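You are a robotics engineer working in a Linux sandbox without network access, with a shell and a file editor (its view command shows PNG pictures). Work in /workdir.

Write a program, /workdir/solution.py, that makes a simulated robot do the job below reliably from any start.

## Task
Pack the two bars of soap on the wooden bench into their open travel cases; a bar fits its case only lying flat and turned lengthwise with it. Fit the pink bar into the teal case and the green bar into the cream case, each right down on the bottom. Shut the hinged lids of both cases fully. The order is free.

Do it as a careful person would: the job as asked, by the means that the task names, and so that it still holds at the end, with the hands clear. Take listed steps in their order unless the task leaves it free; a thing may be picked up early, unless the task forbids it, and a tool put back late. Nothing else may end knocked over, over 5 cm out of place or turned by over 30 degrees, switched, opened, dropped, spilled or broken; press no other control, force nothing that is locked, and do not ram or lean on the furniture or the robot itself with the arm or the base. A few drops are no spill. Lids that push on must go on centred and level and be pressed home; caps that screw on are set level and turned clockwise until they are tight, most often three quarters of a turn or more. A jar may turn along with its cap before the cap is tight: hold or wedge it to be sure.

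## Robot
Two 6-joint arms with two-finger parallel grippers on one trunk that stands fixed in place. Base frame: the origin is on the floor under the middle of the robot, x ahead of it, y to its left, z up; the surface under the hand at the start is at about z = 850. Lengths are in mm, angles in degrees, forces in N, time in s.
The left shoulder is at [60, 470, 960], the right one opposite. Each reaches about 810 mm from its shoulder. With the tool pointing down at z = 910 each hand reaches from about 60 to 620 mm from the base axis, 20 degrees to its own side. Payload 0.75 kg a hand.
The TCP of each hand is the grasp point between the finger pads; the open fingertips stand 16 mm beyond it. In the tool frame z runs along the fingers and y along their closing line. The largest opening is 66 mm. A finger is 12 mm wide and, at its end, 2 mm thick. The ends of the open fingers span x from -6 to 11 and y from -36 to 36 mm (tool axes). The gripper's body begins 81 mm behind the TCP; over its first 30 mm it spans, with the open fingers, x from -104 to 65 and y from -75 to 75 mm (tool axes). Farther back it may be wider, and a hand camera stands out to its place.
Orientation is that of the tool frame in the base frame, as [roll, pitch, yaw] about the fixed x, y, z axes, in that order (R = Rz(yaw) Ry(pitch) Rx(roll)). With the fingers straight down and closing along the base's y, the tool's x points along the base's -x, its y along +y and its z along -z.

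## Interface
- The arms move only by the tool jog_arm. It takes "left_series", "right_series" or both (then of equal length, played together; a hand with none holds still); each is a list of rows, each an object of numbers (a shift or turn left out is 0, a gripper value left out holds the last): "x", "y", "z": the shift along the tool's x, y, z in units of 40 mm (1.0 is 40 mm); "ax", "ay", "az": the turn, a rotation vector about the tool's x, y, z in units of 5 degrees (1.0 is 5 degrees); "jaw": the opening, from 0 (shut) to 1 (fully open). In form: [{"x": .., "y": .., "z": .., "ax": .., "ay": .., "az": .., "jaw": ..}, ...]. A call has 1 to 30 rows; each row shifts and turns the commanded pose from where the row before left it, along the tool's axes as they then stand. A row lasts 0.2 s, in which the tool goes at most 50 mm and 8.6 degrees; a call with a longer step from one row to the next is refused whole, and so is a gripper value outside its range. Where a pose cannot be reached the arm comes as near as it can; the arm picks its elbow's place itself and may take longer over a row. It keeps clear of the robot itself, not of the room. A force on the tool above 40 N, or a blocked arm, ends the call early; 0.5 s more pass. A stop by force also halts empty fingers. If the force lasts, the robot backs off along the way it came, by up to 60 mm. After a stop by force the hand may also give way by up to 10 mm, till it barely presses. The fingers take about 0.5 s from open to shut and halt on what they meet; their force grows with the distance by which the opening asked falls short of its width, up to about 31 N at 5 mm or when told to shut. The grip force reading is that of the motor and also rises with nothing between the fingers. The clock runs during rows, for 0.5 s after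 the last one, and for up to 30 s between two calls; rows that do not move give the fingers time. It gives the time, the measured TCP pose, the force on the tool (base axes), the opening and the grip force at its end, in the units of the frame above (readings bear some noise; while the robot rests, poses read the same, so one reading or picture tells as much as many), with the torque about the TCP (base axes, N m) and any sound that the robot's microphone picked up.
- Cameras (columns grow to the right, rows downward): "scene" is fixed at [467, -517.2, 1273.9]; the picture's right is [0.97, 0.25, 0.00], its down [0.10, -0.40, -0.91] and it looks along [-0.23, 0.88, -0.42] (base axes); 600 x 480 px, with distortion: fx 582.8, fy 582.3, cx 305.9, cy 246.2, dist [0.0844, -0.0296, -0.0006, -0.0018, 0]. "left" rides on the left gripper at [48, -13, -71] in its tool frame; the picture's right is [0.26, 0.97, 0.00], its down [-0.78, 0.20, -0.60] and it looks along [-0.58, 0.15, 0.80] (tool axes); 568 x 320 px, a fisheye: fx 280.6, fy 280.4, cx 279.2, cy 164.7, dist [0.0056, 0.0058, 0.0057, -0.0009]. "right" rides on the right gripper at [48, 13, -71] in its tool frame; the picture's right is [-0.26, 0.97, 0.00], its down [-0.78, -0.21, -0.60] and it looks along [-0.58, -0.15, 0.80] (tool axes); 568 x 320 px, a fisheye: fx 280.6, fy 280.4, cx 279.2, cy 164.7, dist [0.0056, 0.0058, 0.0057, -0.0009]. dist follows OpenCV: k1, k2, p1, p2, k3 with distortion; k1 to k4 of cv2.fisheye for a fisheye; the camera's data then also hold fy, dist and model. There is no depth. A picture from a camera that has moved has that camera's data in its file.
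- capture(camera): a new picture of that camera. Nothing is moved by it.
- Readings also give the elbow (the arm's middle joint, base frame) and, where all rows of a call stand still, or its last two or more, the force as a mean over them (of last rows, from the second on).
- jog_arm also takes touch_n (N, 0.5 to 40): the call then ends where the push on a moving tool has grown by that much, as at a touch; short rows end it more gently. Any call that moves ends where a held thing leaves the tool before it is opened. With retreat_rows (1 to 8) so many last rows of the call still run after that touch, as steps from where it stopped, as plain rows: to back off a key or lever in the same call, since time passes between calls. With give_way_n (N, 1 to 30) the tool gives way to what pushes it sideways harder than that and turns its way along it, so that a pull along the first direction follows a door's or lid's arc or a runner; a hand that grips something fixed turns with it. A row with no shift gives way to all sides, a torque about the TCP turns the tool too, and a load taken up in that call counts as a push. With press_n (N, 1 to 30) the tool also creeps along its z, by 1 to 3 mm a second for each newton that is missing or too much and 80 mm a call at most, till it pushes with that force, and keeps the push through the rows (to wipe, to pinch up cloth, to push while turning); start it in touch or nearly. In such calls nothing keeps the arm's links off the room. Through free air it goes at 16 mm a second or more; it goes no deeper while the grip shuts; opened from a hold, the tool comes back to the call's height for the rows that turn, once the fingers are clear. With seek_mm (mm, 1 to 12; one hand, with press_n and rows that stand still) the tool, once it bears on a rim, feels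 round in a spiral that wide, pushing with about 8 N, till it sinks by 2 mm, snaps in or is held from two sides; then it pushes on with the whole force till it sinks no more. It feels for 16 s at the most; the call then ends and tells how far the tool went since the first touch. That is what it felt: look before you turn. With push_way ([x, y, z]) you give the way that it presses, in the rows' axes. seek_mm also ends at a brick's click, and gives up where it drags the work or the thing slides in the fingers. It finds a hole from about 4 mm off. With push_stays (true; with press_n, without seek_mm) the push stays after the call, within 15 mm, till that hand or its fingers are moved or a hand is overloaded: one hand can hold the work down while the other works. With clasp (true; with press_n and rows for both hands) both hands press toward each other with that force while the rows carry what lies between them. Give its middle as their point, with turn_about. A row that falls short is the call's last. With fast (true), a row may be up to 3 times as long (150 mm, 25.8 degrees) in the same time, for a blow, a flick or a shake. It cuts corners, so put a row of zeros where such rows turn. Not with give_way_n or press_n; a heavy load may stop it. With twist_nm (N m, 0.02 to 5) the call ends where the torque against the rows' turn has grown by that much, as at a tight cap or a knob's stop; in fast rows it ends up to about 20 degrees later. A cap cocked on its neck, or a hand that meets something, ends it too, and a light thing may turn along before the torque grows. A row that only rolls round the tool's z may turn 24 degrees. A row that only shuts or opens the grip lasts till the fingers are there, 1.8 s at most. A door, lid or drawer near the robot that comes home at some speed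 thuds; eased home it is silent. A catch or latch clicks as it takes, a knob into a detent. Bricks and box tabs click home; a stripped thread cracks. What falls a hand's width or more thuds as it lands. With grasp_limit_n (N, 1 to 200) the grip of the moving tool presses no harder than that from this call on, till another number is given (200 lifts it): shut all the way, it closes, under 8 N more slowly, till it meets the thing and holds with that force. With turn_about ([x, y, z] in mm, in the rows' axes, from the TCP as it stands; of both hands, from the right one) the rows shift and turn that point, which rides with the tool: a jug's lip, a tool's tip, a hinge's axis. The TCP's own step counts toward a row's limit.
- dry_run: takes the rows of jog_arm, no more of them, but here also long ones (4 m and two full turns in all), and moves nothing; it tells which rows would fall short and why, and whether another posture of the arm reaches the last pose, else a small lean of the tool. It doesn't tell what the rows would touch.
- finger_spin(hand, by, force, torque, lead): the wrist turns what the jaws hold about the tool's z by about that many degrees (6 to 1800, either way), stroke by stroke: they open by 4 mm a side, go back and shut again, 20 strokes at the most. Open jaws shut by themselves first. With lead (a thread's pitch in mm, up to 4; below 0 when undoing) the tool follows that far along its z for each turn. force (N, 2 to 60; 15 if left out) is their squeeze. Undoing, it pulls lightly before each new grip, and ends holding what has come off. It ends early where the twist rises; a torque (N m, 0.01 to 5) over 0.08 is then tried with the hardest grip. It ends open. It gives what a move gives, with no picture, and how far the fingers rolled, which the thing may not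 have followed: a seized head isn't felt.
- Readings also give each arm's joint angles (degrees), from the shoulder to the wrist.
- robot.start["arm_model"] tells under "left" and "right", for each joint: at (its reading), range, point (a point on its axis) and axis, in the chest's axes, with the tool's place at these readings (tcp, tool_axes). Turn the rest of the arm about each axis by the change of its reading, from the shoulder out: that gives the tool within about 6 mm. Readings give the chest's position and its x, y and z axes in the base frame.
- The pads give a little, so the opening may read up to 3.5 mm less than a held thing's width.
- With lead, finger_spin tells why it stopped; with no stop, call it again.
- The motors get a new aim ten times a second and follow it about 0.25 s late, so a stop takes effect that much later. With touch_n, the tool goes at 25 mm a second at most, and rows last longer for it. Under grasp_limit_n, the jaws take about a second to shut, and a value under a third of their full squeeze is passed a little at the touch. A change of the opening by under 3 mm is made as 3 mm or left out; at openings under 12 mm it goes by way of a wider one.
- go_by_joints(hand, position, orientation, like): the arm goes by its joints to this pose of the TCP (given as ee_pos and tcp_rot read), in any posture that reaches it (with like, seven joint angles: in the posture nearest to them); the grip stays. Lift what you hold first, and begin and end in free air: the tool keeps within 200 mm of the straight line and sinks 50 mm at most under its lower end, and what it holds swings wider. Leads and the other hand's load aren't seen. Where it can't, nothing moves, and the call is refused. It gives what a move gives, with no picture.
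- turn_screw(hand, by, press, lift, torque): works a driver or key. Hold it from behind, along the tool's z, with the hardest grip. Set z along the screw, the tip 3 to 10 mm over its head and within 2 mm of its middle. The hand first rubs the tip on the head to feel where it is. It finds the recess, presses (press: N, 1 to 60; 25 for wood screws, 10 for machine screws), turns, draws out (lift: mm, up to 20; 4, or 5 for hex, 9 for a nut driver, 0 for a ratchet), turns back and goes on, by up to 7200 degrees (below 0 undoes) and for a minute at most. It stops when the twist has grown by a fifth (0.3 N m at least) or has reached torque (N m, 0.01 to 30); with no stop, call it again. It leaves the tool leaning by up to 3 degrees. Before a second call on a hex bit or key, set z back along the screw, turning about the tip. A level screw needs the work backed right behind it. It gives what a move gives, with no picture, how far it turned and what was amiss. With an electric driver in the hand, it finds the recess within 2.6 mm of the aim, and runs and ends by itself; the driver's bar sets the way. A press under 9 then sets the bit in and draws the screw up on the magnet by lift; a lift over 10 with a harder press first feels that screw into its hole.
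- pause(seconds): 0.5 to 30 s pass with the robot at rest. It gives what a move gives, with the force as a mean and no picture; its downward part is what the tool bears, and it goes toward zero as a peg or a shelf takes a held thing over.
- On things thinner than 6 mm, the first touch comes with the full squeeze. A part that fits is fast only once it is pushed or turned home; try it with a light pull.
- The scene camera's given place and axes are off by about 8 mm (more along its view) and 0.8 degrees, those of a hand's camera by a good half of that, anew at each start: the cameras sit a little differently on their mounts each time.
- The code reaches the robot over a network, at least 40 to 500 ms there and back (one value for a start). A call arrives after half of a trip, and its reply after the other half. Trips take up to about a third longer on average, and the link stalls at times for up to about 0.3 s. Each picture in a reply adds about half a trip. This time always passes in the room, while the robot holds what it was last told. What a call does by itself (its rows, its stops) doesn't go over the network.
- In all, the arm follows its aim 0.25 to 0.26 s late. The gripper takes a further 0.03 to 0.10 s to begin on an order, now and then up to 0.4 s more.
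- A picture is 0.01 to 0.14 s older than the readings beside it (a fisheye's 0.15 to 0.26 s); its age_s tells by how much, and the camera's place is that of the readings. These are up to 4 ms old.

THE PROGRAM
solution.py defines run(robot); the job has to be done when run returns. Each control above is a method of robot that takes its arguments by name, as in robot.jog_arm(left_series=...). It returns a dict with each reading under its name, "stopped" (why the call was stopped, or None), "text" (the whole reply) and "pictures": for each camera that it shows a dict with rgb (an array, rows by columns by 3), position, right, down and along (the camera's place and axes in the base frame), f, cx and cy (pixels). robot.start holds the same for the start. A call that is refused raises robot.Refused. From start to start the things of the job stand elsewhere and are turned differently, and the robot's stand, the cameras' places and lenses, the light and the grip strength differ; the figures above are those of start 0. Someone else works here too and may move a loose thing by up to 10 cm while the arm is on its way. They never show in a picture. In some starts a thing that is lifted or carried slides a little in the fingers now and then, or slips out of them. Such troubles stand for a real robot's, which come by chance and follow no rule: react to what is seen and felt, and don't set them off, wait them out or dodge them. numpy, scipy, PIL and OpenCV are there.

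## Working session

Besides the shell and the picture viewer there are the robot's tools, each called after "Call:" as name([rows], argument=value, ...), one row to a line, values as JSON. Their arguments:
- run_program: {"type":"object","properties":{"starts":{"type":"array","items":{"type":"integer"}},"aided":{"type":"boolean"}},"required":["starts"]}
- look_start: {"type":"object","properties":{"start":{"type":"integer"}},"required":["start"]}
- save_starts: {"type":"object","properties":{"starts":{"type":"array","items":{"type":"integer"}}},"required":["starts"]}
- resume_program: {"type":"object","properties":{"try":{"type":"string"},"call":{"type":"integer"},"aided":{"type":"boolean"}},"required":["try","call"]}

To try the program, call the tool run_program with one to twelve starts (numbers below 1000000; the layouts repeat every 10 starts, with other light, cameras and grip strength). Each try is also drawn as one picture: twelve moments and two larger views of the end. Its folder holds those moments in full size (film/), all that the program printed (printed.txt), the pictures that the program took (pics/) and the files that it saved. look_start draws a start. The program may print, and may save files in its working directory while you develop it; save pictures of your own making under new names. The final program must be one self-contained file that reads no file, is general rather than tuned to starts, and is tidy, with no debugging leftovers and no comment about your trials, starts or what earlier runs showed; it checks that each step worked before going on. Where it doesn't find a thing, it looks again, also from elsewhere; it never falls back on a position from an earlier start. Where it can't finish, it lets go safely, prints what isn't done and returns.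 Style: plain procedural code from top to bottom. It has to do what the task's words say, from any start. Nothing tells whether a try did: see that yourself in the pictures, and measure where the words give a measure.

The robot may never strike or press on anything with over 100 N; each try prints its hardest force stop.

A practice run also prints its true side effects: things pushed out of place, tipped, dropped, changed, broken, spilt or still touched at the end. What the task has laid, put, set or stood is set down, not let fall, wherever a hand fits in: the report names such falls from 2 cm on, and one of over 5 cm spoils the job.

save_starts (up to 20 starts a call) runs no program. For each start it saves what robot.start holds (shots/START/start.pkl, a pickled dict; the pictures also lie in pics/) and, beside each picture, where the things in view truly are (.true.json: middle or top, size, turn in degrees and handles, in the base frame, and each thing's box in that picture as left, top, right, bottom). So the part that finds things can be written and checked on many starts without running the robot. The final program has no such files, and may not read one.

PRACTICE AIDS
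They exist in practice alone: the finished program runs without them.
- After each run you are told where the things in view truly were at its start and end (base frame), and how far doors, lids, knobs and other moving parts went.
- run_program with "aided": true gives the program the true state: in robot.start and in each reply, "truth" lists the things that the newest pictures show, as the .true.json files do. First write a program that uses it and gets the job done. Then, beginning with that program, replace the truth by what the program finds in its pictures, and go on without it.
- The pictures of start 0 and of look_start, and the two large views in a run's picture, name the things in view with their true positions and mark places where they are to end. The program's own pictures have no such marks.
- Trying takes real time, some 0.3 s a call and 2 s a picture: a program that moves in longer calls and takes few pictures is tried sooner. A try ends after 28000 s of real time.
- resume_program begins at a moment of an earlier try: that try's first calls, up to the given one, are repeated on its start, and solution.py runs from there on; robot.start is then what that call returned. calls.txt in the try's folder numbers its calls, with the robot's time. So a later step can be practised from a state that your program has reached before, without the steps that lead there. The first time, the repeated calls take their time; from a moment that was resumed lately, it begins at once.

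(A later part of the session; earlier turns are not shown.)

```bash
cd /workdir && ls && wc -l src/*.py && cat build.sh && cat src/p1_base.py
```

```text
a1.py
a2.py
a3.py
a4.py
a5.py
a6.py
a7.py
a8.py
build.sh
dev.py
fing.pkl
fit0.py
fits0.pkl
kin.py
mo.py
mont.py
pics
rows.pkl
rp.py
runs
shots
show_truth.py
solution.py
src
start0
t1.py
t2.py
t3.py
   75 src/dbg.py
  216 src/p1_base.py
  191 src/p2_vision.py
  159 src/p3_find.py
  237 src/p4_move.py
  166 src/p5_task.py
 1044 total
#!/bin/bash
cd /workdir
if [ "$1" = final ]; then cat src/p*.py > solution.py; else cat src/p*.py src/dbg.py > solution.py; fi
python3 -c "import ast;ast.parse(open('solution.py').read())" && wc -l solution.py
"""Packs two bars of soap into their travel cases and shuts the lids.

The arms are soft and their readings are a few degrees off, so everything is measured with
the hand cameras: outlines of the bars, cases and fingers are fitted to each picture, and one
Kalman filter keeps the places of the things together with the errors of both arms.
Lengths are in mm and angles in degrees; a pose is a 4 x 4 matrix.
"""
import itertools
from types import SimpleNamespace

import cv2
import numpy as np
from numpy.linalg import inv, norm
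from scipy.spatial.transform import Rotation

PAIRS = (("pink bar", "teal case"), ("green bar", "cream case"))
BENCH = 850.0
WORK_AREA = np.array([[200.0, -480.0], [640.0, 620.0]])

# A thing's frame lies in the middle of its underside, x lengthwise; a case's hinge is at +y.
BAR_HALF = np.array([39.0, 25.0, 13.0])
CASE_HALF = np.array([47.0, 32.0, 15.0])
CASE_FLOOR, CASE_RIM = 4.0, 30.0
HINGE = np.array([0.0, 32.0, 31.0])
LID_THICKNESS, LID_OPEN = 7.6, 125.0

FULL_GAP = 66.0
FINGERTIP = np.array([3.5, 0.0, 16.7])
DOWN = np.diag([-1.0, 1.0, -1.0, 1.0])
JOINTS = [0, 1, 3, 4, 5, 6]
# How far each joint stops from its aim when it comes from above and from below.
JOINT_LAG = np.array([[0.12, 2.15, 0.77, 0.12, 0.23, 0.2], [-0.13, 0.2, -0.04, -0.12, -0.25, -0.18]])


# ---------------------------------------------------------------- geometry

def frame(shift=(0, 0, 0), turn=(0, 0, 0)):
    """The pose with this origin and this rotation vector."""
    pose = np.eye(4)
    pose[:3, :3] = cv2.Rodrigues(np.radians(np.array(turn, float)))[0]
    pose[:3, 3] = shift
    return pose


def turn_of(pose):
    return Rotation.from_matrix(pose[:3, :3]).as_rotvec(degrees=True)


def yaw_of(pose):
    return np.degrees(np.arctan2(pose[1, 0], pose[0, 0]))


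def apply(pose, points):
    return np.asarray(points, float) @ pose[:3, :3].T + pose[:3, 3]


def unit(vectors):
    return vectors / (norm(vectors, axis=-1, keepdims=True) + 1e-12)


def rounded_box(low, high, radius, steps):
    """Points on the corners of a box with rounded edges."""
    low, high = np.array(low, float), np.array(high, float)
    a, b = np.meshgrid(*[np.linspace(0, np.pi / 2, steps)] * 2)
    corner = np.stack([np.cos(a) * np.cos(b), np.sin(a) * np.cos(b), np.sin(b)], -1).reshape(-1, 3)
    corner = (high - low) / 2 + radius * (corner - 1)
    return np.vstack([(low + high) / 2 + corner * s for s in itertools.product((1, -1), repeat=3)])


def case_ring(inset, height):
    """Points round the wall of a case, so far in from its outside."""
    angle = np.radians(np.linspace(0, 90, 7))
    radius = 14.4 - inset
    corner = CASE_HALF[:2] - 14.4 + radius * np.c_[np.cos(angle), np.sin(angle)]
    ring = np.vstack([corner * s for s in itertools.product((1, -1), repeat=2)])
    return np.c_[ring, np.full(len(ring), height)]


def lid_frame(angle):
    return frame(HINGE, (-angle, 0, 0))


def finger_parts(gap):
    """The two wedges, then the two knuckles behind them, as convex parts in the tool frame."""
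    wedge = [[-1.5, -0.1, 16.7], [8.6, -0.1, 16.7], [-1.5, 1.8, 16.7], [8.6, 1.8, 16.7],
             [-17.5, 4.2, -30], [18.3, 6.2, -30], [-17.5, 20.8, -30], [18.3, 20.8, -30]]
    knuckle = [[x, y, z] for y in (5, 29) for x, z in ((-18, -30), (25, -44), (29, -52), (24, -80), (-35, -80))]
    return [(np.array(part) + [0, gap / 2, 0]) * [1, side, 1] for part in (wedge, knuckle) for side in (1, -1)]


BAR_SHAPE = rounded_box(-BAR_HALF * [1, 1, 0], BAR_HALF * [1, 1, 2], 10.5, 6)
CASE_SHAPE = np.vstack([case_ring(*ring) for ring in ((0, 29), (0, 7), (0.9, 3.6), (3.2, 1.1), (7, 0))])
CASE_MOUTH = case_ring(3, 29)
LID_SHAPE = rounded_box((-47, -64, 0.5), (47, 0, LID_THICKNESS), 3, 4)
TAB_SHAPE = rounded_box((-12, -73, 1.5), (12, -60, 4.7), 0.7, 2)


# ---------------------------------------------------------------- arms and their kinematics

def make_arm(start, hand, slots):
    model = start["arm_model"][hand]
    side = 1 if hand == "left" else -1
    chest = np.array(start["chest position"])
    tool = frame(chest + model["tcp"])
    tool[:3, :3] = Rotation.from_matrix(np.transpose(model["tool_axes"])).as_matrix()
    mount = frame((48, -12.6 * side, -70.5), (0, 0, 90 - 14.83 * side)) @ frame(turn=(-36.62, 0, 0))
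    points = chest + np.array(model["point"])[JOINTS]
    arm = SimpleNamespace(
        hand=hand, side=side, slots=slots, tool=tool, mount=mount, points=points, shoulder=points[1],
        axes=unit(np.array(model["axis"])[JOINTS]), at=np.array(model["at"])[JOINTS],
        limits=np.array(model["range"], float)[JOINTS], lag=JOINT_LAG.copy(), rising=np.zeros(6, int),
        aim=None, load=None, parked=False)
    read(arm, start)
    return arm


def forward(arm, joints):
    """The tool's pose at these joint angles, and its change per degree of each joint."""
    pose, points, axes = np.eye(4), [], []
    for point, axis, angle in zip(arm.points, arm.axes, joints - arm.at):
        points.append(apply(pose, point))
        axes.append(pose[:3, :3] @ axis)
        step = frame(turn=axis * angle)
        step[:3, 3] = point - step[:3, :3] @ point
        pose = pose @ step
    pose = pose @ arm.tool
    return pose, np.hstack([np.radians(np.cross(axes, pose[:3, 3] - points)), axes]).T


def inverse(arm, goal, joints):
    """The joint angles near the given ones that reach a pose, or None."""
    weight = np.array([1, 1, 1, 3.5, 3.5, 3.5])
    for _ in range(30):
        pose, jacobian = forward(arm, joints)
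        error = weight * np.r_[goal[:3, 3] - pose[:3, 3], turn_of(goal @ inv(pose))]
        if norm(error) < 0.01:
            return joints
        jacobian = jacobian * weight[:, None]
        step = np.linalg.solve(jacobian.T @ jacobian + 0.002 * np.eye(6), jacobian.T @ error)
        joints = joints + step * min(1, 20 / np.abs(step).max())
    return None


def read(arm, reply):
    """Takes over the arm's readings; the pose reads finer than the joints do."""
    pose = frame(reply[arm.hand + "_ee_pos"])
    pose[:3, :3] = Rotation.from_euler("xyz", reply[arm.hand + "_tcp_rot"], degrees=True).as_matrix()
    coarse = np.array(reply[arm.hand + "_joint angles"])[JOINTS]
    fine = inverse(arm, pose, coarse)
    arm.joints = coarse if fine is None else fine
    arm.gap = reply[arm.hand + "_finger_gap"]


# ---------------------------------------------------------------- what is known of arms and things

def make_world(robot):
    """The filter's state holds, in this order: the error of a single picture (pose and edge
    offset); for each arm the errors of its joints, its base and its camera mount; and for
    each thing a shift and a turn from its anchor pose and the angle of its lid."""
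    slots = iter(np.split(np.arange(72), np.cumsum([7, 15, 15, 7, 7, 7, 7])))
    world = SimpleNamespace(robot=robot, state=np.zeros(72), covariance=np.zeros((72, 72)), blur=next(slots))
    world.arms = [make_arm(robot.start, hand, next(slots)) for hand in ("left", "right")]
    world.things = {
        name: SimpleNamespace(name=name, is_case="case" in name, slots=next(slots), anchor=None, holder=None, case=None, filled=False)
        for pair in PAIRS for name in pair}
    world.fingers = SimpleNamespace(name="fingers", is_case=False, slots=next(slots), anchor=np.eye(4), holder=None, case=None)
    for arm in world.arms:
        loosen(world, arm.slots, [1, 0.7, 0.7, 3, 3, 3, 2, 2, 3, 2.6, 2.6, 5, 0.3, 0.3, 0.3])
    return world


def loosen(world, slots, spread):
    world.covariance[slots, slots] += np.square(spread)


def restart(world, slots, spread):
    world.state[slots] = 0
    world.covariance[slots] = 0
    world.covariance[:, slots] = 0
    loosen(world, slots, spread)


def set_thing(world, thing, anchor, spread, lid=0.0, holder=None):
    """Forgets where a thing was and starts from this pose (in the tool frame, if it is held)."""
    thing.anchor, thing.holder = anchor, holder
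    restart(world, thing.slots, spread)
    world.state[thing.slots[6]] = lid


def tool_pose(arm, state, joints=None):
    """Where the tool truly is at these joint readings."""
    error = state[arm.slots]
    return frame(error[6:9]) @ forward(arm, (arm.joints if joints is None else joints) + error[:6])[0]


def camera_mount(arm, state):
    error = state[arm.slots]
    return arm.mount @ frame(error[9:12], error[12:])


def camera_pose(arm, state):
    return tool_pose(arm, state) @ camera_mount(arm, state)


def own_pose(thing, state):
    """A thing's pose in the base frame or, if it is held, in the tool frame."""
    change = state[thing.slots]
    return thing.anchor @ frame(change[:3], change[3:6])


def lid_angle(thing, state):
    return state[thing.slots[6]]


def standing_things(world):
    return [thing for thing in world.things.values() if thing.anchor is not None and thing.holder is None]
```

```bash
cd /workdir && cat src/p2_vision.py src/p3_find.py
```

```text
# ---------------------------------------------------------------- outlines in pictures

def project(picture, points):
    """Fisheye pixels of points in the camera's frame."""
    radius = norm(points[..., :2], axis=-1) + 1e-9
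    angle = np.arctan2(radius, points[..., 2])
    scale = angle * np.polyval([*picture["dist"][::-1], 1], angle ** 2) / radius
    return points[..., :2] * scale[..., None] * [picture["f"], picture["fy"]] + [picture["cx"], picture["cy"]]


def outline(picture, pose, vertices):
    """Evenly spaced points on the outline of a convex part, their pixels and outward normals."""
    seen = apply(pose, vertices)
    ahead = unit(unit(seen).mean(0))
    across = unit(np.cross([0.1, 1, 0], ahead))
    flat = seen @ np.c_[across, np.cross(ahead, across)] / np.maximum(seen @ ahead, 1)[:, None]
    order = cv2.convexHull(np.float32(1000 * flat), returnPoints=False)[:, 0]
    corners = vertices[np.r_[order, order[0]]]
    length = np.r_[0, np.cumsum(norm(np.diff(project(picture, apply(pose, corners)), axis=0), axis=1))]
    spots = np.linspace(0, length[-1], int(np.clip(length[-1] / 3, 8, 300)), endpoint=False) + 0.2
    points, onward = [np.stack([np.interp(s, length, c) for c in corners.T], 1) for s in (spots, spots + 0.1)]
    pixels = project(picture, apply(pose, points))
    normals = unit(project(picture, apply(pose, onward)) - pixels)[:, ::-1] * [1, -1]
    return points, pixels, normals * np.sign(np.sum((pixels - pixels.mean(0)) * normals))


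def parts_of(thing, arm):
    """The convex parts of a thing, each with whether it turns with the lid."""
    if thing.name == "fingers":
        return [(part, False) for part in finger_parts(arm.gap)]
    if thing.is_case:
        return [(CASE_SHAPE, False), (LID_SHAPE, True), (TAB_SHAPE, True)]
    return [(BAR_SHAPE, False)]


def seen_from(arm, thing, state):
    """A thing's pose in the frame of this arm's camera."""
    carried = thing.holder is arm or thing.name == "fingers"
    return inv(camera_mount(arm, state) if carried else camera_pose(arm, state)) @ own_pose(thing, state)


def outlines(view, thing, state):
    pose = seen_from(view.arm, thing, state)
    lid = pose @ lid_frame(lid_angle(thing, state))
    return [outline(view.picture, lid if hinged else pose, part) for part, hinged in parts_of(thing, view.arm)]


def cover(view, shapes, margin):
    """The mask of the pixels within so many pixels of any of these outlines."""
    mask = np.zeros(view.rgb.shape[:2], np.uint8)
    for _, pixels, _ in shapes:
        polygon = np.int32(np.round(pixels * 8))
        cv2.fillPoly(mask, [polygon], 1, shift=3)
        if margin:
            cv2.polylines(mask, [polygon], True, 1, 2 * margin, shift=3)
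    return mask


def masked(mask, pixels):
    columns, rows = np.int32(np.clip(np.round(pixels), 0, np.array(mask.shape[::-1]) - 1)).T
    return mask[rows, columns] > 0


def sample(image, pixels):
    pixels = np.float32(pixels)
    return cv2.remap(image, pixels[..., 0], pixels[..., 1], cv2.INTER_LINEAR)


def make_view(arm, picture):
    rgb = cv2.GaussianBlur(np.float32(picture["rgb"]), (0, 0), 0.6)
    return SimpleNamespace(arm=arm, picture=picture, rgb=rgb)


def hidden_from(world, view, thing):
    """The pixels where a thing's outline cannot be trusted to show."""
    others = [] if thing is world.fingers else [world.fingers]
    if thing.holder is None and thing is not world.fingers:
        others += [other for other in standing_things(world) if other is not thing and other.case is not thing and other is not thing.case]
    if view.arm.load not in (None, thing):
        others.append(view.arm.load)
    mask = cover(view, [shape for other in others for shape in outlines(view, other, world.state)], 4)
    if thing.case is not None:
        mask |= cover(view, outlines(view, thing.case, world.state)[1:], 2)
    mask[:3] = mask[-3:] = mask[:, :3] = mask[:, -3:] = 1
    return mask


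# Weights of log red, green and blue that are higher inside a thing than outside, and the least step.
CONTRAST = {
    "pink bar": ((0.4, -1.4, 1), 0.09), "green bar": ((-1, 1, 0), 0.2), "teal case": ((-1, 1, 0), 0.2),
    "cream case": ((-1, 0, 1), 0.06), "mouth": ((-0.3, -0.4, -0.3), 0.1), "fingers": ((-0.3, -0.4, -0.3), 0.4)}


def find_edges(view, pixels, normals, reach, kind):
    """How far along each normal the edge lies, or NaN where there is none."""
    weights, least = CONTRAST[kind]
    steps = np.arange(-reach - 2.5, reach + 2.6, 0.5)
    line = pixels[:, None] + normals[:, None] * steps[:, None]
    along = normals[:, None, ::-1] * [1, -1]
    colours = np.mean([sample(view.rgb, line + k * along) for k in (-1, 0, 1)], 0)
    contrast = np.log(colours + 8) @ weights
    fall = contrast[:, 2:-8] - contrast[:, 8:-2]
    best = np.argmax(fall * (1 - 0.4 * (steps[5:-5] / reach) ** 2), 1)
    rows = np.arange(len(pixels))
    window = rows[:, None], best[:, None] + np.arange(11)
    if kind == "cream case":
        profile = -contrast[window]
    else:
        profile = np.einsum("nsc,nc->ns", colours[window], colours[window][:, -1] - colours[window][:, 0])
    slope = np.maximum(np.diff(profile), 0) ** 2 + 1e-12
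    offset = steps[best + 5] + slope @ np.arange(-2.25, 2.3, 0.5) / slope.sum(1)
    return np.where(fall[rows, best] > least, offset, np.nan)


def match_edges(view, thing, state, hidden, reach):
    """Pairs the visible points of a thing's outline with edges of the picture."""
    shapes = outlines(view, thing, state)
    masks = [cover(view, [shape], 0) for shape in shapes]
    lines = [(shape, hinged, thing.name, masks[:i] + masks[i + 1:])
             for i, (shape, (_, hinged)) in enumerate(zip(shapes, parts_of(thing, view.arm)))]
    if thing.name == "cream case" and not thing.filled:
        pose = seen_from(view.arm, thing, state)
        mouth = outline(view.picture, pose, CASE_MOUTH)
        outward = np.sign(mouth[0]) * np.maximum(np.abs(mouth[0]) - (CASE_HALF - 14.4), 0) * [1, 1, 0]
        near = np.sum(outward * (inv(pose)[:3, 3] - mouth[0]), 1) > 0
        lines.append(([column[near] for column in mouth], False, "mouth", masks[1:]))
    found = []
    for (points, pixels, normals), hinged, kind, others in lines:
        free = ~masked(np.maximum.reduce([hidden, *others]), pixels + 2.5 * normals) & ~masked(hidden, pixels)
        if kind == "fingers":
            free &= points[:, 2] > -15
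        if free.any():
            offsets = find_edges(view, pixels[free], normals[free], reach, kind)
            found.append(np.c_[points[free], np.full(free.sum(), hinged), pixels[free], normals[free], offsets])
    table = np.vstack(found) if found else np.zeros((0, 9))
    return SimpleNamespace(points=table[:, :3], hinged=table[:, 3:4] > 0, pixels=table[:, 4:6], normals=table[:, 6:8],
                           offsets=table[:, 8], in_view=1 - masked(hidden, np.vstack([shape[1] for shape in shapes])).mean())


def edge_errors(world, view, thing, state, edges):
    """How far the edges lie outside the outline that this state predicts, in pixels."""
    blur = state[world.blur]
    pose = seen_from(view.arm, thing, state) @ frame(blur[:3], blur[3:6])
    points = np.where(edges.hinged, apply(lid_frame(lid_angle(thing, state)), edges.points), edges.points)
    moved = project(view.picture, apply(pose, points)) - edges.pixels
    return edges.offsets - np.sum(moved * edges.normals, 1) - blur[6]


def fit(world, view, thing, guess=None, reaches=(8, 6, 4, 3, 2)):
    """One iterated Kalman update from a thing's outline; the world itself is left as it is.

    The result tells how many outline points were in view, which share of them lie on an edge,
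    and how surprising the new state is."""
    restart(world, world.blur, [0.2, 0.2, 0.2, 0.15, 0.15, 0.15, 0.3])
    slots = np.r_[world.blur, view.arm.slots, thing.slots]
    state = world.state if guess is None else guess
    hidden = hidden_from(world, view, thing)
    cross = world.covariance[:, slots]
    for reach in reaches:
        edges = match_edges(view, thing, state, hidden, reach)
        found = np.isfinite(edges.offsets)
        if found.sum() < 12:
            return SimpleNamespace(in_view=edges.in_view, count=len(found), support=0.0, surprise=0.0)
        errors = edge_errors(world, view, thing, state, edges)[found]
        nudged = [edge_errors(world, view, thing, state + 0.01 * (np.arange(len(state)) == i), edges)[found] for i in slots]
        jacobian = (errors[:, None] - np.transpose(nudged)) / 0.01
        target = errors + jacobian @ (state - world.state)[slots]
        for scale in (reach / 2, reach / 4, reach / 4):
            weighted = jacobian.T / (1 + (errors / scale) ** 2) / max(1, reach / 3)
            gain = inv(np.eye(len(slots)) + weighted @ jacobian @ cross[slots]) @ weighted
            pull = gain @ target
            state = world.state + cross @ pull
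            errors = target - jacobian @ cross[slots] @ pull
    return SimpleNamespace(
        state=state, covariance=world.covariance - cross @ gain @ jacobian @ cross.T, in_view=edges.in_view, count=len(found),
        support=np.sum(np.abs(errors) < 1.2) / len(found), surprise=np.sqrt(abs(pull @ cross[slots] @ pull)))


def accept(world, result):
    world.state = result.state
    world.covariance = (result.covariance + result.covariance.T) / 2


def calibrate_camera(world, view):
    """Finds how the camera sits on the hand from the outline of the fingers."""
    result = fit(world, view, world.fingers, reaches=(30, 25, 20, 12, 8, 5, 3, 2, 2))
    if result.support > 0.6:
        accept(world, result)
    return result.support > 0.6


# ---------------------------------------------------------------- finding things by their colour

CELL, MAP_HEIGHT = 3.0, BENCH + 20


def ramp(values, zero, one):
    return np.clip((values - zero) / (one - zero), 0, 1)


def colour_map(logs, name):
    """How much each pixel looks like the thing, from 0 to 1, by its colour against the wood's."""
    red, green, blue = np.moveaxis(logs, -1, 0)
    warm, yellow = red - green, green - blue
    if name == "pink bar":
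        return ramp(0.4 * warm - yellow, 0.15, 0.3) * ramp(warm, -0.15, -0.05)
    if name == "green bar":
        return ramp(warm, -0.2, -0.35) * ramp(yellow, -0.2, -0.1) * ramp(green, -0.4, -0.1)
    if name == "teal case":
        return ramp(warm, -0.25, -0.4) * ramp(yellow, -0.08, -0.18) * ramp(yellow, -0.6, -0.48)
    return ramp(warm + yellow, -0.05, -0.17) * ramp(yellow, -0.3, -0.2) * ramp(warm, -0.3, -0.2) * ramp(green, -1.2, -0.8)


def map_cells(points, eye):
    """Where points fall on the top view when they are seen from the eye."""
    flat = eye[:2] + (points[..., :2] - eye[:2]) * (eye[2] - MAP_HEIGHT) / np.maximum(eye[2] - points[..., 2:], 15)
    return (flat - WORK_AREA[0]) / CELL


def map_pixels(world, view):
    """The pixel of each cell of the top view, and which pixels are clear of the hand and its load."""
    xs, ys = [np.arange(low, high, CELL) for low, high in WORK_AREA.T]
    grid = np.stack(np.broadcast_arrays(xs[None], ys[:, None], MAP_HEIGHT), -1)
    in_hand = [world.fingers] + [view.arm.load] * (view.arm.load is not None)
    clear = 1 - cover(view, [shape for part in in_hand for shape in outlines(view, part, world.state)], 3)
    return project(view.picture, apply(inv(camera_pose(view.arm, world.state)), grid)), clear


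def against_wood(view, pixels, clear):
    """The picture's log colours less those of the bench's wood."""
    logs = np.log(cv2.GaussianBlur(view.rgb, (0, 0), 0.8) + 4)
    bench = sample(logs, pixels)[sample(np.float32(clear), pixels) > 0.99]
    warm, yellow = -np.diff(bench).T
    wood = bench[(warm > 0) & (warm < 0.5) & (yellow > 0.1)]
    return logs - np.median(wood if len(wood) > 100 else logs.reshape(-1, 3), 0)


def filling(view, thing, state, colour, hidden):
    """How much more of the thing's colour there is inside its outline than just outside."""
    shapes = outlines(view, thing, state)
    inside, around = cover(view, shapes, 0), cover(view, shapes, 8) - cover(view, shapes, 2)
    return cv2.mean(colour, inside * (1 - hidden))[0] - cv2.mean(colour, around * (1 - hidden))[0]


def guesses(world, view, thing, colour, visible):
    """Poses and lid angles at which the thing's silhouette matches its colour in the top view, the best first."""
    yaws = range(0, 360 if thing.is_case else 180, 10)
    lids = (LID_OPEN, 90, 55, 25, 0) if thing.filled else (LID_OPEN * thing.is_case,)
    eye = camera_pose(view.arm, world.state)[:3, 3]
    blobs = cv2.GaussianBlur(colour * visible, (0, 0), 6)
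    peaks = np.argwhere((blobs == cv2.dilate(blobs, np.ones((15, 15)))) & (blobs > 0.3))
    half, play = 36, 14
    padded = np.pad(np.where(visible, colour, np.float32(0.4)), half + play, constant_values=0.4)
    found = []
    for row, column in sorted(peaks, key=lambda peak: -blobs[tuple(peak)])[:12]:
        patch = padded[row:row + 2 * (half + play) + 1, column:column + 2 * (half + play) + 1]
        place = np.r_[WORK_AREA[0] + CELL * np.array([column, row]), BENCH]
        if thing.anchor is not None and norm(place - own_pose(thing, world.state)[:3, 3]) > 170:
            continue
        for yaw, lid in itertools.product(yaws, lids):
            pose = frame(place, (0, 0, yaw))
            shapes = [map_cells(apply(pose @ lid_frame(lid) if hinged else pose, part), eye) for part, hinged in parts_of(thing, view.arm)]
            middle = np.vstack(shapes).mean(0)
            inside = np.zeros((2 * half + 1,) * 2, np.uint8)
            for shape in shapes:
                cv2.fillConvexPoly(inside, cv2.convexHull(np.int32(np.round(shape - middle + half))), 1)
            around = cv2.dilate(inside, cv2.getStructuringElement(cv2.MORPH_ELLIPSE, (9, 9))) - inside
            template = np.float32(inside / inside.sum() - around / max(around.sum(), 1))
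            _, score, _, best = cv2.minMaxLoc(cv2.matchTemplate(patch, template, cv2.TM_CCORR))
            pose[:2, 3] += CELL * (np.array(best) - play + [column, row] - middle)
            found.append((score, pose, lid))
    distinct = []
    for score, pose, lid in sorted(found, key=lambda guess: -guess[0]):
        alike = [norm(pose[:3, 3] - other[:3, 3]) < 15 and norm(turn_of(inv(other) @ pose)) < 25 and abs(lid - other_lid) < 20
                 for _, other, other_lid in distinct]
        if score > 0.3 and len(distinct) < 5 and not any(alike):
            distinct.append((score, pose, lid))
    return distinct


def convincing(thing, result):
    return result.count >= 25 and result.support > (0.62 if thing.is_case else 0.8) and result.surprise < 5


def track(world, view, thing):
    """Fits a thing where it is expected; the result is taken over if it convinces."""
    for reaches in ((8, 6, 4, 3, 2), (20, 14, 10, 6, 4, 3, 2)):
        result = fit(world, view, thing, reaches=reaches)
        if convincing(thing, result):
            accept(world, result)
            break
    return result


def search(world, view, thing):
    """Looks for a thing all over the picture, and tells whether it is there."""
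    pixels, clear = map_pixels(world, view)
    logs = against_wood(view, pixels, clear)
    names = next(pair for pair in PAIRS if thing.name in pair) if thing.filled else [thing.name]
    colour = np.float32(np.max([colour_map(logs, name) for name in names], 0))
    anchor, trials = thing.anchor, []
    for _, pose, lid in guesses(world, view, thing, sample(colour, pixels), sample(np.float32(clear), pixels) > 0.99):
        trial = SimpleNamespace(**{**vars(world), "state": world.state.copy(), "covariance": world.covariance.copy()})
        set_thing(trial, thing, pose, [40, 40, 0, 0, 0, 20, 8 if thing.filled else 2 * thing.is_case], lid)
        result = fit(trial, view, thing)
        if convincing(thing, result) and result.in_view > 0.6:
            fill = filling(view, thing, result.state, colour, hidden_from(trial, view, thing))
            if fill + result.support > 1.7:
                trials.append((result.support + fill, result, pose, seen_from(view.arm, thing, result.state)))
    thing.anchor = anchor
    if not trials:
        return False
    _, result, pose, seen = max(trials, key=lambda trial: trial[0])
    if anchor is not None:
        # It may be the arm that is off, and not the thing that has moved.
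        change = inv(thing.anchor) @ camera_pose(view.arm, world.state) @ seen
        if not thing.is_case and change[0, 0] < 0:
            change = change @ frame(turn=(0, 0, 180))
        guess = world.state.copy()
        guess[thing.slots[:6]] = np.r_[change[:3, 3], turn_of(change)]
        unmoved = fit(world, view, thing, guess, reaches=(4, 4, 3, 2))
        if convincing(thing, unmoved) and unmoved.surprise < 3.5:
            accept(world, unmoved)
            return True
    thing.anchor = pose
    accept(world, result)
    return True


def observe(world, arm):
    """Takes a picture, updates all that it shows, and returns the things that were seen.
    A thing that should be in plain view and is not is forgotten."""
    view = make_view(arm, world.robot.capture(camera=arm.hand)["pictures"][arm.hand])
    seen = []
    for thing in sorted(world.things.values(), key=lambda thing: (thing.holder is None, "cream" in thing.name)):
        if thing.case is not None or thing.holder not in (None, arm):
            continue
        if thing.holder is arm:
            loosen(world, thing.slots, [3, 0.5, 3, 1, 4, 1, 0])
        result = None if thing.anchor is None else track(world, view, thing)
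        if result and convincing(thing, result):
            seen.append(thing)
        elif thing.holder is None and (result is None or result.in_view > 0.25):
            if search(world, view, thing):
                seen.append(thing)
            elif result and result.in_view > 0.7 and result.support < 0.4:
                thing.anchor = None
    return seen
```

```bash
cd /workdir && cat src/p4_move.py src/p5_task.py
```

```text
# ---------------------------------------------------------------- keeping clear

CLUTTER = 36.0


def block(shape):
    """Points 10 mm apart or less that fill a shape's bounding box."""
    sides = [np.linspace(low, high, int((high - low) / 10) + 2) for low, high in zip(shape.min(0), shape.max(0))]
    return np.array(list(itertools.product(*sides)))


def obstacles(world, ignored=None):
    """Points all over the bars, cases and lids."""
    points = [np.zeros((1, 3))]
    for thing in standing_things(world):
        if thing is not ignored and thing.case is None:
            pose = own_pose(thing, world.state)
            lid = pose @ lid_frame(lid_angle(thing, world.state))
            points += [apply(lid if hinged else pose, block(part)) for part, hinged in parts_of(thing, None)]
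    return np.vstack(points)


def hand_boxes(gap, load=None):
    """Boxes (pose in the tool frame, half size) round the body, the camera, the fingers and a held bar."""
    spans = [((-125, -75, -200), (65, 75, -81)), ((25, -38, -110), (85, 38, -58))]
    levels = (17, 11, 4, -4, -14, -28, -48, -81)
    for side, (tip, top) in itertools.product((1, -1), zip(levels, levels[1:])):
        back, front, thick = [np.interp(top, [-81, -48, -30, 17], sizes) for sizes in ([-35, -28, -18, -3], [30, 30, 19, 9], [42, 30, 21, 2])]
        spans.append(((back, side * gap / 2, top), (front, side * (gap / 2 + thick), tip)))
    boxes = [(frame(np.add(low, high) / 2), np.abs(np.subtract(high, low)) / 2) for low, high in spans]
    return boxes + ([] if load is None else [(load @ frame((0, 0, BAR_HALF[2])), BAR_HALF)])


def corners(pose, boxes):
    signs = np.array(list(itertools.product((1, -1), repeat=3)))
    return np.vstack([apply(pose @ middle, signs * half) for middle, half in boxes])


def clearance(pose, boxes, points):
    """The hand's distance from the points, and its body's from clutter and from the back of the bench."""
    gaps = [norm(np.maximum(np.abs(apply(inv(pose @ middle), points)) - half, 0), axis=1).min() for middle, half in boxes]
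    body = corners(pose, boxes[:2])
    back = np.maximum(WORK_AREA[1, 0] + 25 - body[:, 0], body[:, 2] - BENCH - 200)
    return min(*gaps, body[:, 2].min() - BENCH - CLUTTER + 10, back.min())


def solve(world, arm, pose):
    """The joint readings at which the tool truly has this pose, or None if it is out of easy reach."""
    error = world.state[arm.slots]
    swing = [np.degrees(np.arctan2(*(apply(p, (0, 0, -200)) - arm.shoulder)[1::-1])) for p in (arm.tool, pose)]
    seed = arm.at.copy()
    seed[0] += (swing[1] - swing[0]) * arm.axes[0, 2]
    seed[5] += (yaw_of(pose) - yaw_of(arm.tool) - swing[1] + swing[0]) * arm.axes[5, 2]
    if norm(apply(pose, (0, 0, -200)) - arm.shoulder) > 598:
        return None
    joints = inverse(arm, frame(-error[6:9]) @ pose, seed)
    if joints is None:
        return None
    joints = (joints - error[:6] + 180) % 360 - 180
    inside = np.all((joints > arm.limits[:, 0] + 6) & (joints < arm.limits[:, 1] - 6))
    return joints if inside and abs(joints[3]) < 80 and joints[4] > 15 else None


def line(world, arm, goal, detour=(0, 0, 0), pace=25):
    """Tool poses from here to the goal joints, straight or swung out by the detour, eased at both ends."""
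    start, end = [tool_pose(arm, world.state, joints)[:3, 3] for joints in (arm.joints, goal)]
    length = max(norm(end - start) + 2 * norm(detour), 3.5 * np.abs(goal - arm.joints).max())
    poses = []
    for part in (1 - np.cos(np.linspace(0, np.pi, int(1.5 * length / pace) + 3)[1:])) / 2:
        pose = tool_pose(arm, world.state, arm.joints + part * (goal - arm.joints))
        pose[:3, 3] = start + part * (end - start) + np.array(detour) * min(1, 6 * part, 6 - 6 * part)
        poses.append(pose)
    return poses


def joint_path(world, arm, poses):
    error, joints, path = world.state[arm.slots], arm.joints, []
    for pose in poses:
        joints = inverse(arm, frame(-error[6:9]) @ pose, joints + error[:6])
        if joints is None:
            return None
        joints = joints - error[:6]
        path.append(joints)
    return path


def route(world, arm, goal):
    """The joint path to a pose with the least detour that keeps clear of everything, or None."""
    joints = solve(world, arm, goal)
    if joints is None:
        return None
    here = tool_pose(arm, world.state)
    boxes = hand_boxes(arm.gap, arm.load and own_pose(arm.load, world.state))
    points = obstacles(world)
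    floor = min(BENCH + CLUTTER + 5, *[corners(pose, boxes)[:, 2].min() - 4 for pose in (here, goal)])
    tightest = min(clearance(pose, boxes, points) for pose in (here, goal))
    sideways = unit(np.cross(goal[:3, 3] - here[:3, 3], [0, 0, 1]))
    inward = unit((arm.shoulder - (goal + here)[:3, 3] / 2) * [1, 1, 0])
    detours = sorted(itertools.product((0, 25, 60, 110), (0, 50, -50, 100, -100), (0, 40)), key=lambda d: 4 * d[0] + abs(d[1]) + d[2])
    for margin in (20, 8):
        for up, aside, back in detours:
            poses = line(world, arm, joints, np.array([0, 0, up]) + aside * sideways + back * inward, pace=25 if arm.load else 35)
            ends = [min(norm((pose - end)[:3, 3]) for end in (here, goal)) for pose in poses]
            if all(corners(pose, boxes)[:, 2].min() > floor and clearance(pose, boxes, points) >= min(margin, 0.8 * tightest + 0.1 * near)
                   for pose, near in zip(poses, ends)):
                path = joint_path(world, arm, poses)
                if path:
                    return path
    return None


# ---------------------------------------------------------------- moving

def lag_scale(arm, joints):
    """The shoulder's lag grows with the arm's stretch."""
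    stretch = norm((apply(forward(arm, joints)[0], (0, 0, -120)) - arm.shoulder)[:2])
    return np.array([1, stretch / 420, 1, 1, 1, 1])


def anchor_aim(world, arm, rise=0):
    """Jogs are steps from the commanded pose, so that is set afresh wherever it is not known."""
    arm.aim = frame((0, 0, 10 + rise)) @ forward(arm, arm.joints)[0]
    reply = world.robot.go_by_joints(hand=arm.hand, position=arm.aim[:3, 3].tolist(),
                                     orientation=Rotation.from_matrix(arm.aim[:3, :3]).as_euler("xyz", degrees=True).tolist())
    read(arm, reply)


def jog(world, arm, rows):
    """Runs rows and then lets the arm come to rest; tells whether they all ran."""
    rows = rows + [{}]
    for first in range(0, len(rows), 30):
        reply = world.robot.jog_arm(**{arm.hand + "_series": rows[first:first + 30]})
        read(arm, reply)
        if reply["stopped"]:
            arm.aim = None
            return False
    return True


def drive(world, arm, path, learn=True):
    """Follows a joint path, each joint aimed past its friction; in free air the friction is learnt."""
    if arm.aim is None:
        anchor_aim(world, arm)
    rows, start, last = [], arm.joints, arm.joints
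    for joints in path:
        moved = np.abs(joints - last) > 0.04
        arm.rising = np.where(moved, joints > last, arm.rising)
        last = np.where(moved, joints, last)
        aim = forward(arm, joints - arm.lag[arm.rising, range(6)] * lag_scale(arm, joints))[0]
        whole = inv(arm.aim) @ aim
        count = int(max(norm(whole[:3, 3]) / 48, norm(turn_of(whole)) / 8.3)) + 1
        marks = [frame(whole[:3, 3] * k / count, turn_of(whole) * k / count) for k in range(count + 1)]
        for before, after in zip(marks, marks[1:]):
            step = inv(before) @ after
            rows.append(dict(zip(("x", "y", "z", "ax", "ay", "az"), np.r_[step[:3, 3] / 40, turn_of(step) / 5].tolist())))
        arm.aim = aim
    ran = jog(world, arm, rows)
    travel = min(np.abs(arm.joints - start).max() / 30, 2)
    loosen(world, arm.slots[:6], np.sqrt(travel) * np.array([0.04, 0.04, 0.04, 0.12, 0.12, 0.12]))
    if ran and learn:
        arm.lag[arm.rising, range(6)] += (arm.joints - path[-1]) / lag_scale(arm, path[-1])
        arm.lag = np.clip(arm.lag, JOINT_LAG - 0.6, JOINT_LAG + 0.6)
    return ran


def miss(world, arm, goal):
    """How far the fingertips are from where the goal pose has them."""
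    return apply(tool_pose(arm, world.state), FINGERTIP) - apply(goal, FINGERTIP)


def move(world, arm, goal, pace=20, within=3.0, learn=True):
    """Goes straight to a pose and corrects; tells whether the tool got there."""
    for _ in range(4):
        joints = solve(world, arm, goal)
        path = joints is not None and joint_path(world, arm, line(world, arm, joints, pace=pace))
        if not path or not drive(world, arm, path, learn):
            return False
        if norm(miss(world, arm, goal)) < within or not learn:
            break
    return norm(miss(world, arm, goal)) < within + 2


def travel(world, arm, goal):
    """Goes to a pose by a clear way; tells whether the tool got there."""
    path = route(world, arm, goal)
    arm.parked = False
    return path is not None and drive(world, arm, path) and (norm(miss(world, arm, goal)) < 4 or move(world, arm, goal, within=4))


def set_gap(world, arm, gap):
    return jog(world, arm, [{"jaw": gap / FULL_GAP}, {}])


def facing(arm, point, tilt, swing):
    """The tool's orientation with the camera toward the shoulder, swung about the vertical and tilted outward."""
    heading = np.degrees(np.arctan2(*(np.asarray(point) - arm.shoulder)[1::-1]))
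    return frame(turn=(0, 0, heading)) @ frame(turn=(0, -tilt, 0)) @ frame(turn=(0, 0, swing)) @ DOWN


def placed(orientation, tool_point, point):
    """The pose with this orientation that brings a point of the tool frame to a point of the room."""
    pose = orientation.copy()
    pose[:3, 3] = point - orientation[:3, :3] @ tool_point
    return pose


def park(world, arm):
    spot = np.array([290.0, 450.0 * arm.side, BENCH + 230])
    arm.parked = arm.parked or travel(world, arm, placed(facing(arm, spot, 0, 0), FINGERTIP, spot))
    return arm.parked


def use(world, arm):
    """Gets the other arm out of the way."""
    return all(park(world, other) for other in world.arms if other is not arm)


def look_at(world, arm, point, distance, swing=0, orientation=None):
    """Brings a point between the open fingers in the picture and observes; returns what was seen."""
    eye = arm.mount[:3, 3]
    spot = eye + distance * unit([0, 0, 24] - eye)
    orientations = [] if orientation is None else [orientation]
    orientations += [facing(arm, point, tilt, turn) for turn in (swing, 0) for tilt in (0, 10, 20, 30, 40)]
    boxes, points = hand_boxes(arm.gap, arm.load and own_pose(arm.load, world.state)), obstacles(world)
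    for pose in [placed(orientation, spot, point) for orientation in orientations]:
        if corners(pose, boxes)[:, 2].min() > BENCH + CLUTTER + 5 and clearance(pose, boxes, points) > 15 and travel(world, arm, pose):
            return observe(world, arm)
    return []


def look_at_thing(world, arm, thing, distance, swing=0, orientation=None):
    if thing.anchor is None:
        return False
    middle = (0, 15 * (lid_angle(thing, world.state) > 60), 25) if thing.is_case else (0, 0, 13)
    return thing in look_at(world, arm, apply(own_pose(thing, world.state), middle), distance, swing, orientation)


# ---------------------------------------------------------------- the job

CARRY_HEIGHT = 45.0
GRIP_POINT = FINGERTIP - [0, 0, 3.5]


def survey(world, arm, swing=0):
    use(world, arm)
    for y in (330, 150, 0):
        look_at(world, arm, np.array([370.0, y * arm.side, BENCH]), 380, swing)


def strain(world, arm, poses, boxes, points):
    """How awkward these poses are for an arm; infinite if it cannot take them or is not clear."""
    cost = 0.0
    for pose in poses:
        joints = solve(world, arm, pose)
        room = -1 if joints is None else clearance(pose, boxes, points)
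        if room < 3:
            return np.inf
        stretch = norm(apply(pose, (0, 0, -200)) - arm.shoulder)
        cost = max(cost, max(stretch - 580, 0) + max(15 - room, 0) + 0.1 * max(abs(joints[5]) - 60, 0))
    return cost


def grip_pose(pitch):
    """The tool's pose in the frame of a bar that it holds across its width."""
    return frame((0, 0, BAR_HALF[2])) @ DOWN @ frame(turn=(0, -pitch, 0)) @ frame(-GRIP_POINT)


def raised(pose, height):
    return frame((0, 0, height)) @ pose


def best_pick(world, arm, bar, pitch):
    boxes, points = hand_boxes(FULL_GAP), obstacles(world, bar)
    poses = [own_pose(bar, world.state) @ frame(turn=(0, 0, turn)) @ grip_pose(pitch) for turn in (0, 180)]
    return min(((strain(world, arm, [pose, raised(pose, CARRY_HEIGHT)], boxes, points), pose) for pose in poses), key=lambda c: c[0])


def drop_pose(world, case, held, turn):
    """The tool's pose with the held bar over the middle of a case and the fingertips just inside the rim."""
    pose = own_pose(case, world.state) @ frame((0, 0, CASE_FLOOR), (0, 0, turn)) @ inv(held)
    return raised(pose, max(BENCH + CASE_RIM - 2 - apply(pose, FINGERTIP)[2], 0))


def over(pose, held):
    """The same pose with the held bar at carrying height."""
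    return raised(pose, BENCH + CARRY_HEIGHT - (pose @ held)[2, 3])


def best_drop(world, arm, case, held):
    boxes, points = hand_boxes(2 * BAR_HALF[1]), obstacles(world, case)
    poses = [(turn, drop_pose(world, case, held, turn)) for turn in (0, 180)]
    return min(((strain(world, arm, [pose, over(pose, held)], boxes, points), turn) for turn, pose in poses), key=lambda c: c[0])


def plan_transfer(world, bar, case):
    plans = []
    for arm, pitch in itertools.product(world.arms, range(0, 45, 5)):
        cost, turn = best_drop(world, arm, case, inv(grip_pose(pitch)))
        if np.isfinite(cost):
            cost += best_pick(world, arm, bar, pitch)[0] + 0.6 * pitch
            plans.append(SimpleNamespace(cost=cost, arm=arm, pitch=pitch, turn=turn))
    return min((plan for plan in plans if np.isfinite(plan.cost)), key=lambda plan: plan.cost, default=None)


def pick(world, arm, bar, pitch):
    if not look_at_thing(world, arm, bar, 190, orientation=best_pick(world, arm, bar, pitch)[1]):
        return False
    for height in (45, 28):
        cost, grasp = best_pick(world, arm, bar, pitch)
        if not travel(world, arm, raised(grasp, height)) or bar not in observe(world, arm):
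            return False
    grasp = best_pick(world, arm, bar, pitch)[1]
    move(world, arm, raised(grasp, 22), within=1.5)
    move(world, arm, grasp, pace=10, within=1.5)
    held = inv(tool_pose(arm, world.state)) @ own_pose(bar, world.state)
    set_gap(world, arm, 0)
    held[1, 3] = 0
    set_thing(world, bar, held, [2, 1, 2, 2, 3, 3, 0], holder=arm)
    arm.load = bar
    observe(world, arm)
    move(world, arm, raised(grasp, CARRY_HEIGHT), pace=12)
    return bar in observe(world, arm)


def place(world, arm, bar, case):
    for ahead in (70, 30, 0):
        held = own_pose(bar, world.state)
        cost, turn = best_drop(world, arm, case, held)
        pose = over(drop_pose(world, case, held, turn), held)
        travel(world, arm, frame(-ahead * own_pose(case, world.state)[:3, 1]) @ pose)
        observe(world, arm)
    held = own_pose(bar, world.state)
    drop = drop_pose(world, case, held, turn)
    move(world, arm, raised(drop, 16), pace=8, within=1.0)
    observe(world, arm)
    drop = drop_pose(world, case, own_pose(bar, world.state), turn)
    move(world, arm, drop, pace=6, within=1.0)
    observe(world, arm)
    set_gap(world, arm, 54)
    arm.load = None
    bar.case, case.filled = case, True
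    set_thing(world, bar, own_pose(case, world.state) @ frame((0, 0, CASE_FLOOR)), [4, 4, 3, 4, 4, 4, 0])
    observe(world, arm)
    move(world, arm, over(drop, held), pace=10)
    set_gap(world, arm, FULL_GAP)
    loosen(world, case.slots, [2, 2, 0, 0, 0, 2, 2])
    return look_at_thing(world, arm, case, 200)


def lid_stroke(world, case, orientation):
    """Tool poses that bring the shut fingers down behind the lid, and on along its arc."""
    pose = own_pose(case, world.state)
    tips = []
    for angle in np.linspace(lid_angle(case, world.state) + 12, 0, 20):
        radius, off = np.interp(angle, [70, 90, 135], [55, 57, 68]), np.interp(angle, [70, 90, 135], [8, 13, 21])
        tips.append(apply(pose @ lid_frame(angle), (0, -radius, off)))
    return [placed(orientation, FINGERTIP, tip) for tip in [tips[0] + [0, 0, 45]] + tips]


def shut(world, case):
    plans = []
    middle = own_pose(case, world.state)[:3, 3]
    boxes, points, own = hand_boxes(0), obstacles(world, case), obstacles(world)
    for arm, tilt, swing in itertools.product(world.arms, (0, 10, 20, 30, 40), (0, 45, -45, 90, -90)):
        poses = lid_stroke(world, case, facing(arm, middle, tilt, swing))
        cost = max(strain(world, arm, poses[:2], boxes, own), strain(world, arm, poses[2::3], boxes, points))
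        plans.append((cost + 0.6 * tilt + 0.05 * abs(swing) + 15 * arm.parked, arm, facing(arm, middle, tilt, swing)))
    cost, arm, orientation = min(plans, key=lambda plan: plan[0])
    use(world, arm)
    look_at_thing(world, arm, case, 190, orientation=orientation)
    poses = lid_stroke(world, case, orientation)
    set_gap(world, arm, 0)
    travel(world, arm, poses[0])
    move(world, arm, poses[1])
    for k in range(2, 21, 4):
        drive(world, arm, joint_path(world, arm, poses[k:k + 4]), learn=False)
        world.robot.capture(camera=arm.hand)
    for depth in (2, 5, 8, 12):
        move(world, arm, raised(poses[-1], -depth), learn=False)
    move(world, arm, raised(poses[-1], 25))
    set_gap(world, arm, FULL_GAP)
    world.state[case.slots[6]] = 0
    loosen(world, case.slots, [3, 3, 0, 0, 0, 3, 8])
    return look_at_thing(world, arm, case, 190, swing=30) and look_at_thing(world, arm, case, 190, swing=-30)


def run(robot):
    world = make_world(robot)
    for arm in world.arms:
        calibrate_camera(world, make_view(arm, robot.start["pictures"][arm.hand]))
    for arm in world.arms[::-1]:
        survey(world, arm)
    for bar_name, case_name in PAIRS:
        bar, case = world.things[bar_name], world.things[case_name]
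        plan = plan_transfer(world, bar, case)
        use(world, plan.arm)
        look_at_thing(world, plan.arm, case, 200, orientation=drop_pose(world, case, inv(grip_pose(plan.pitch)), plan.turn))
        if pick(world, plan.arm, bar, plan.pitch) and place(world, plan.arm, bar, case):
            shut(world, case)
    for arm in world.arms:
        park(world, arm)
```

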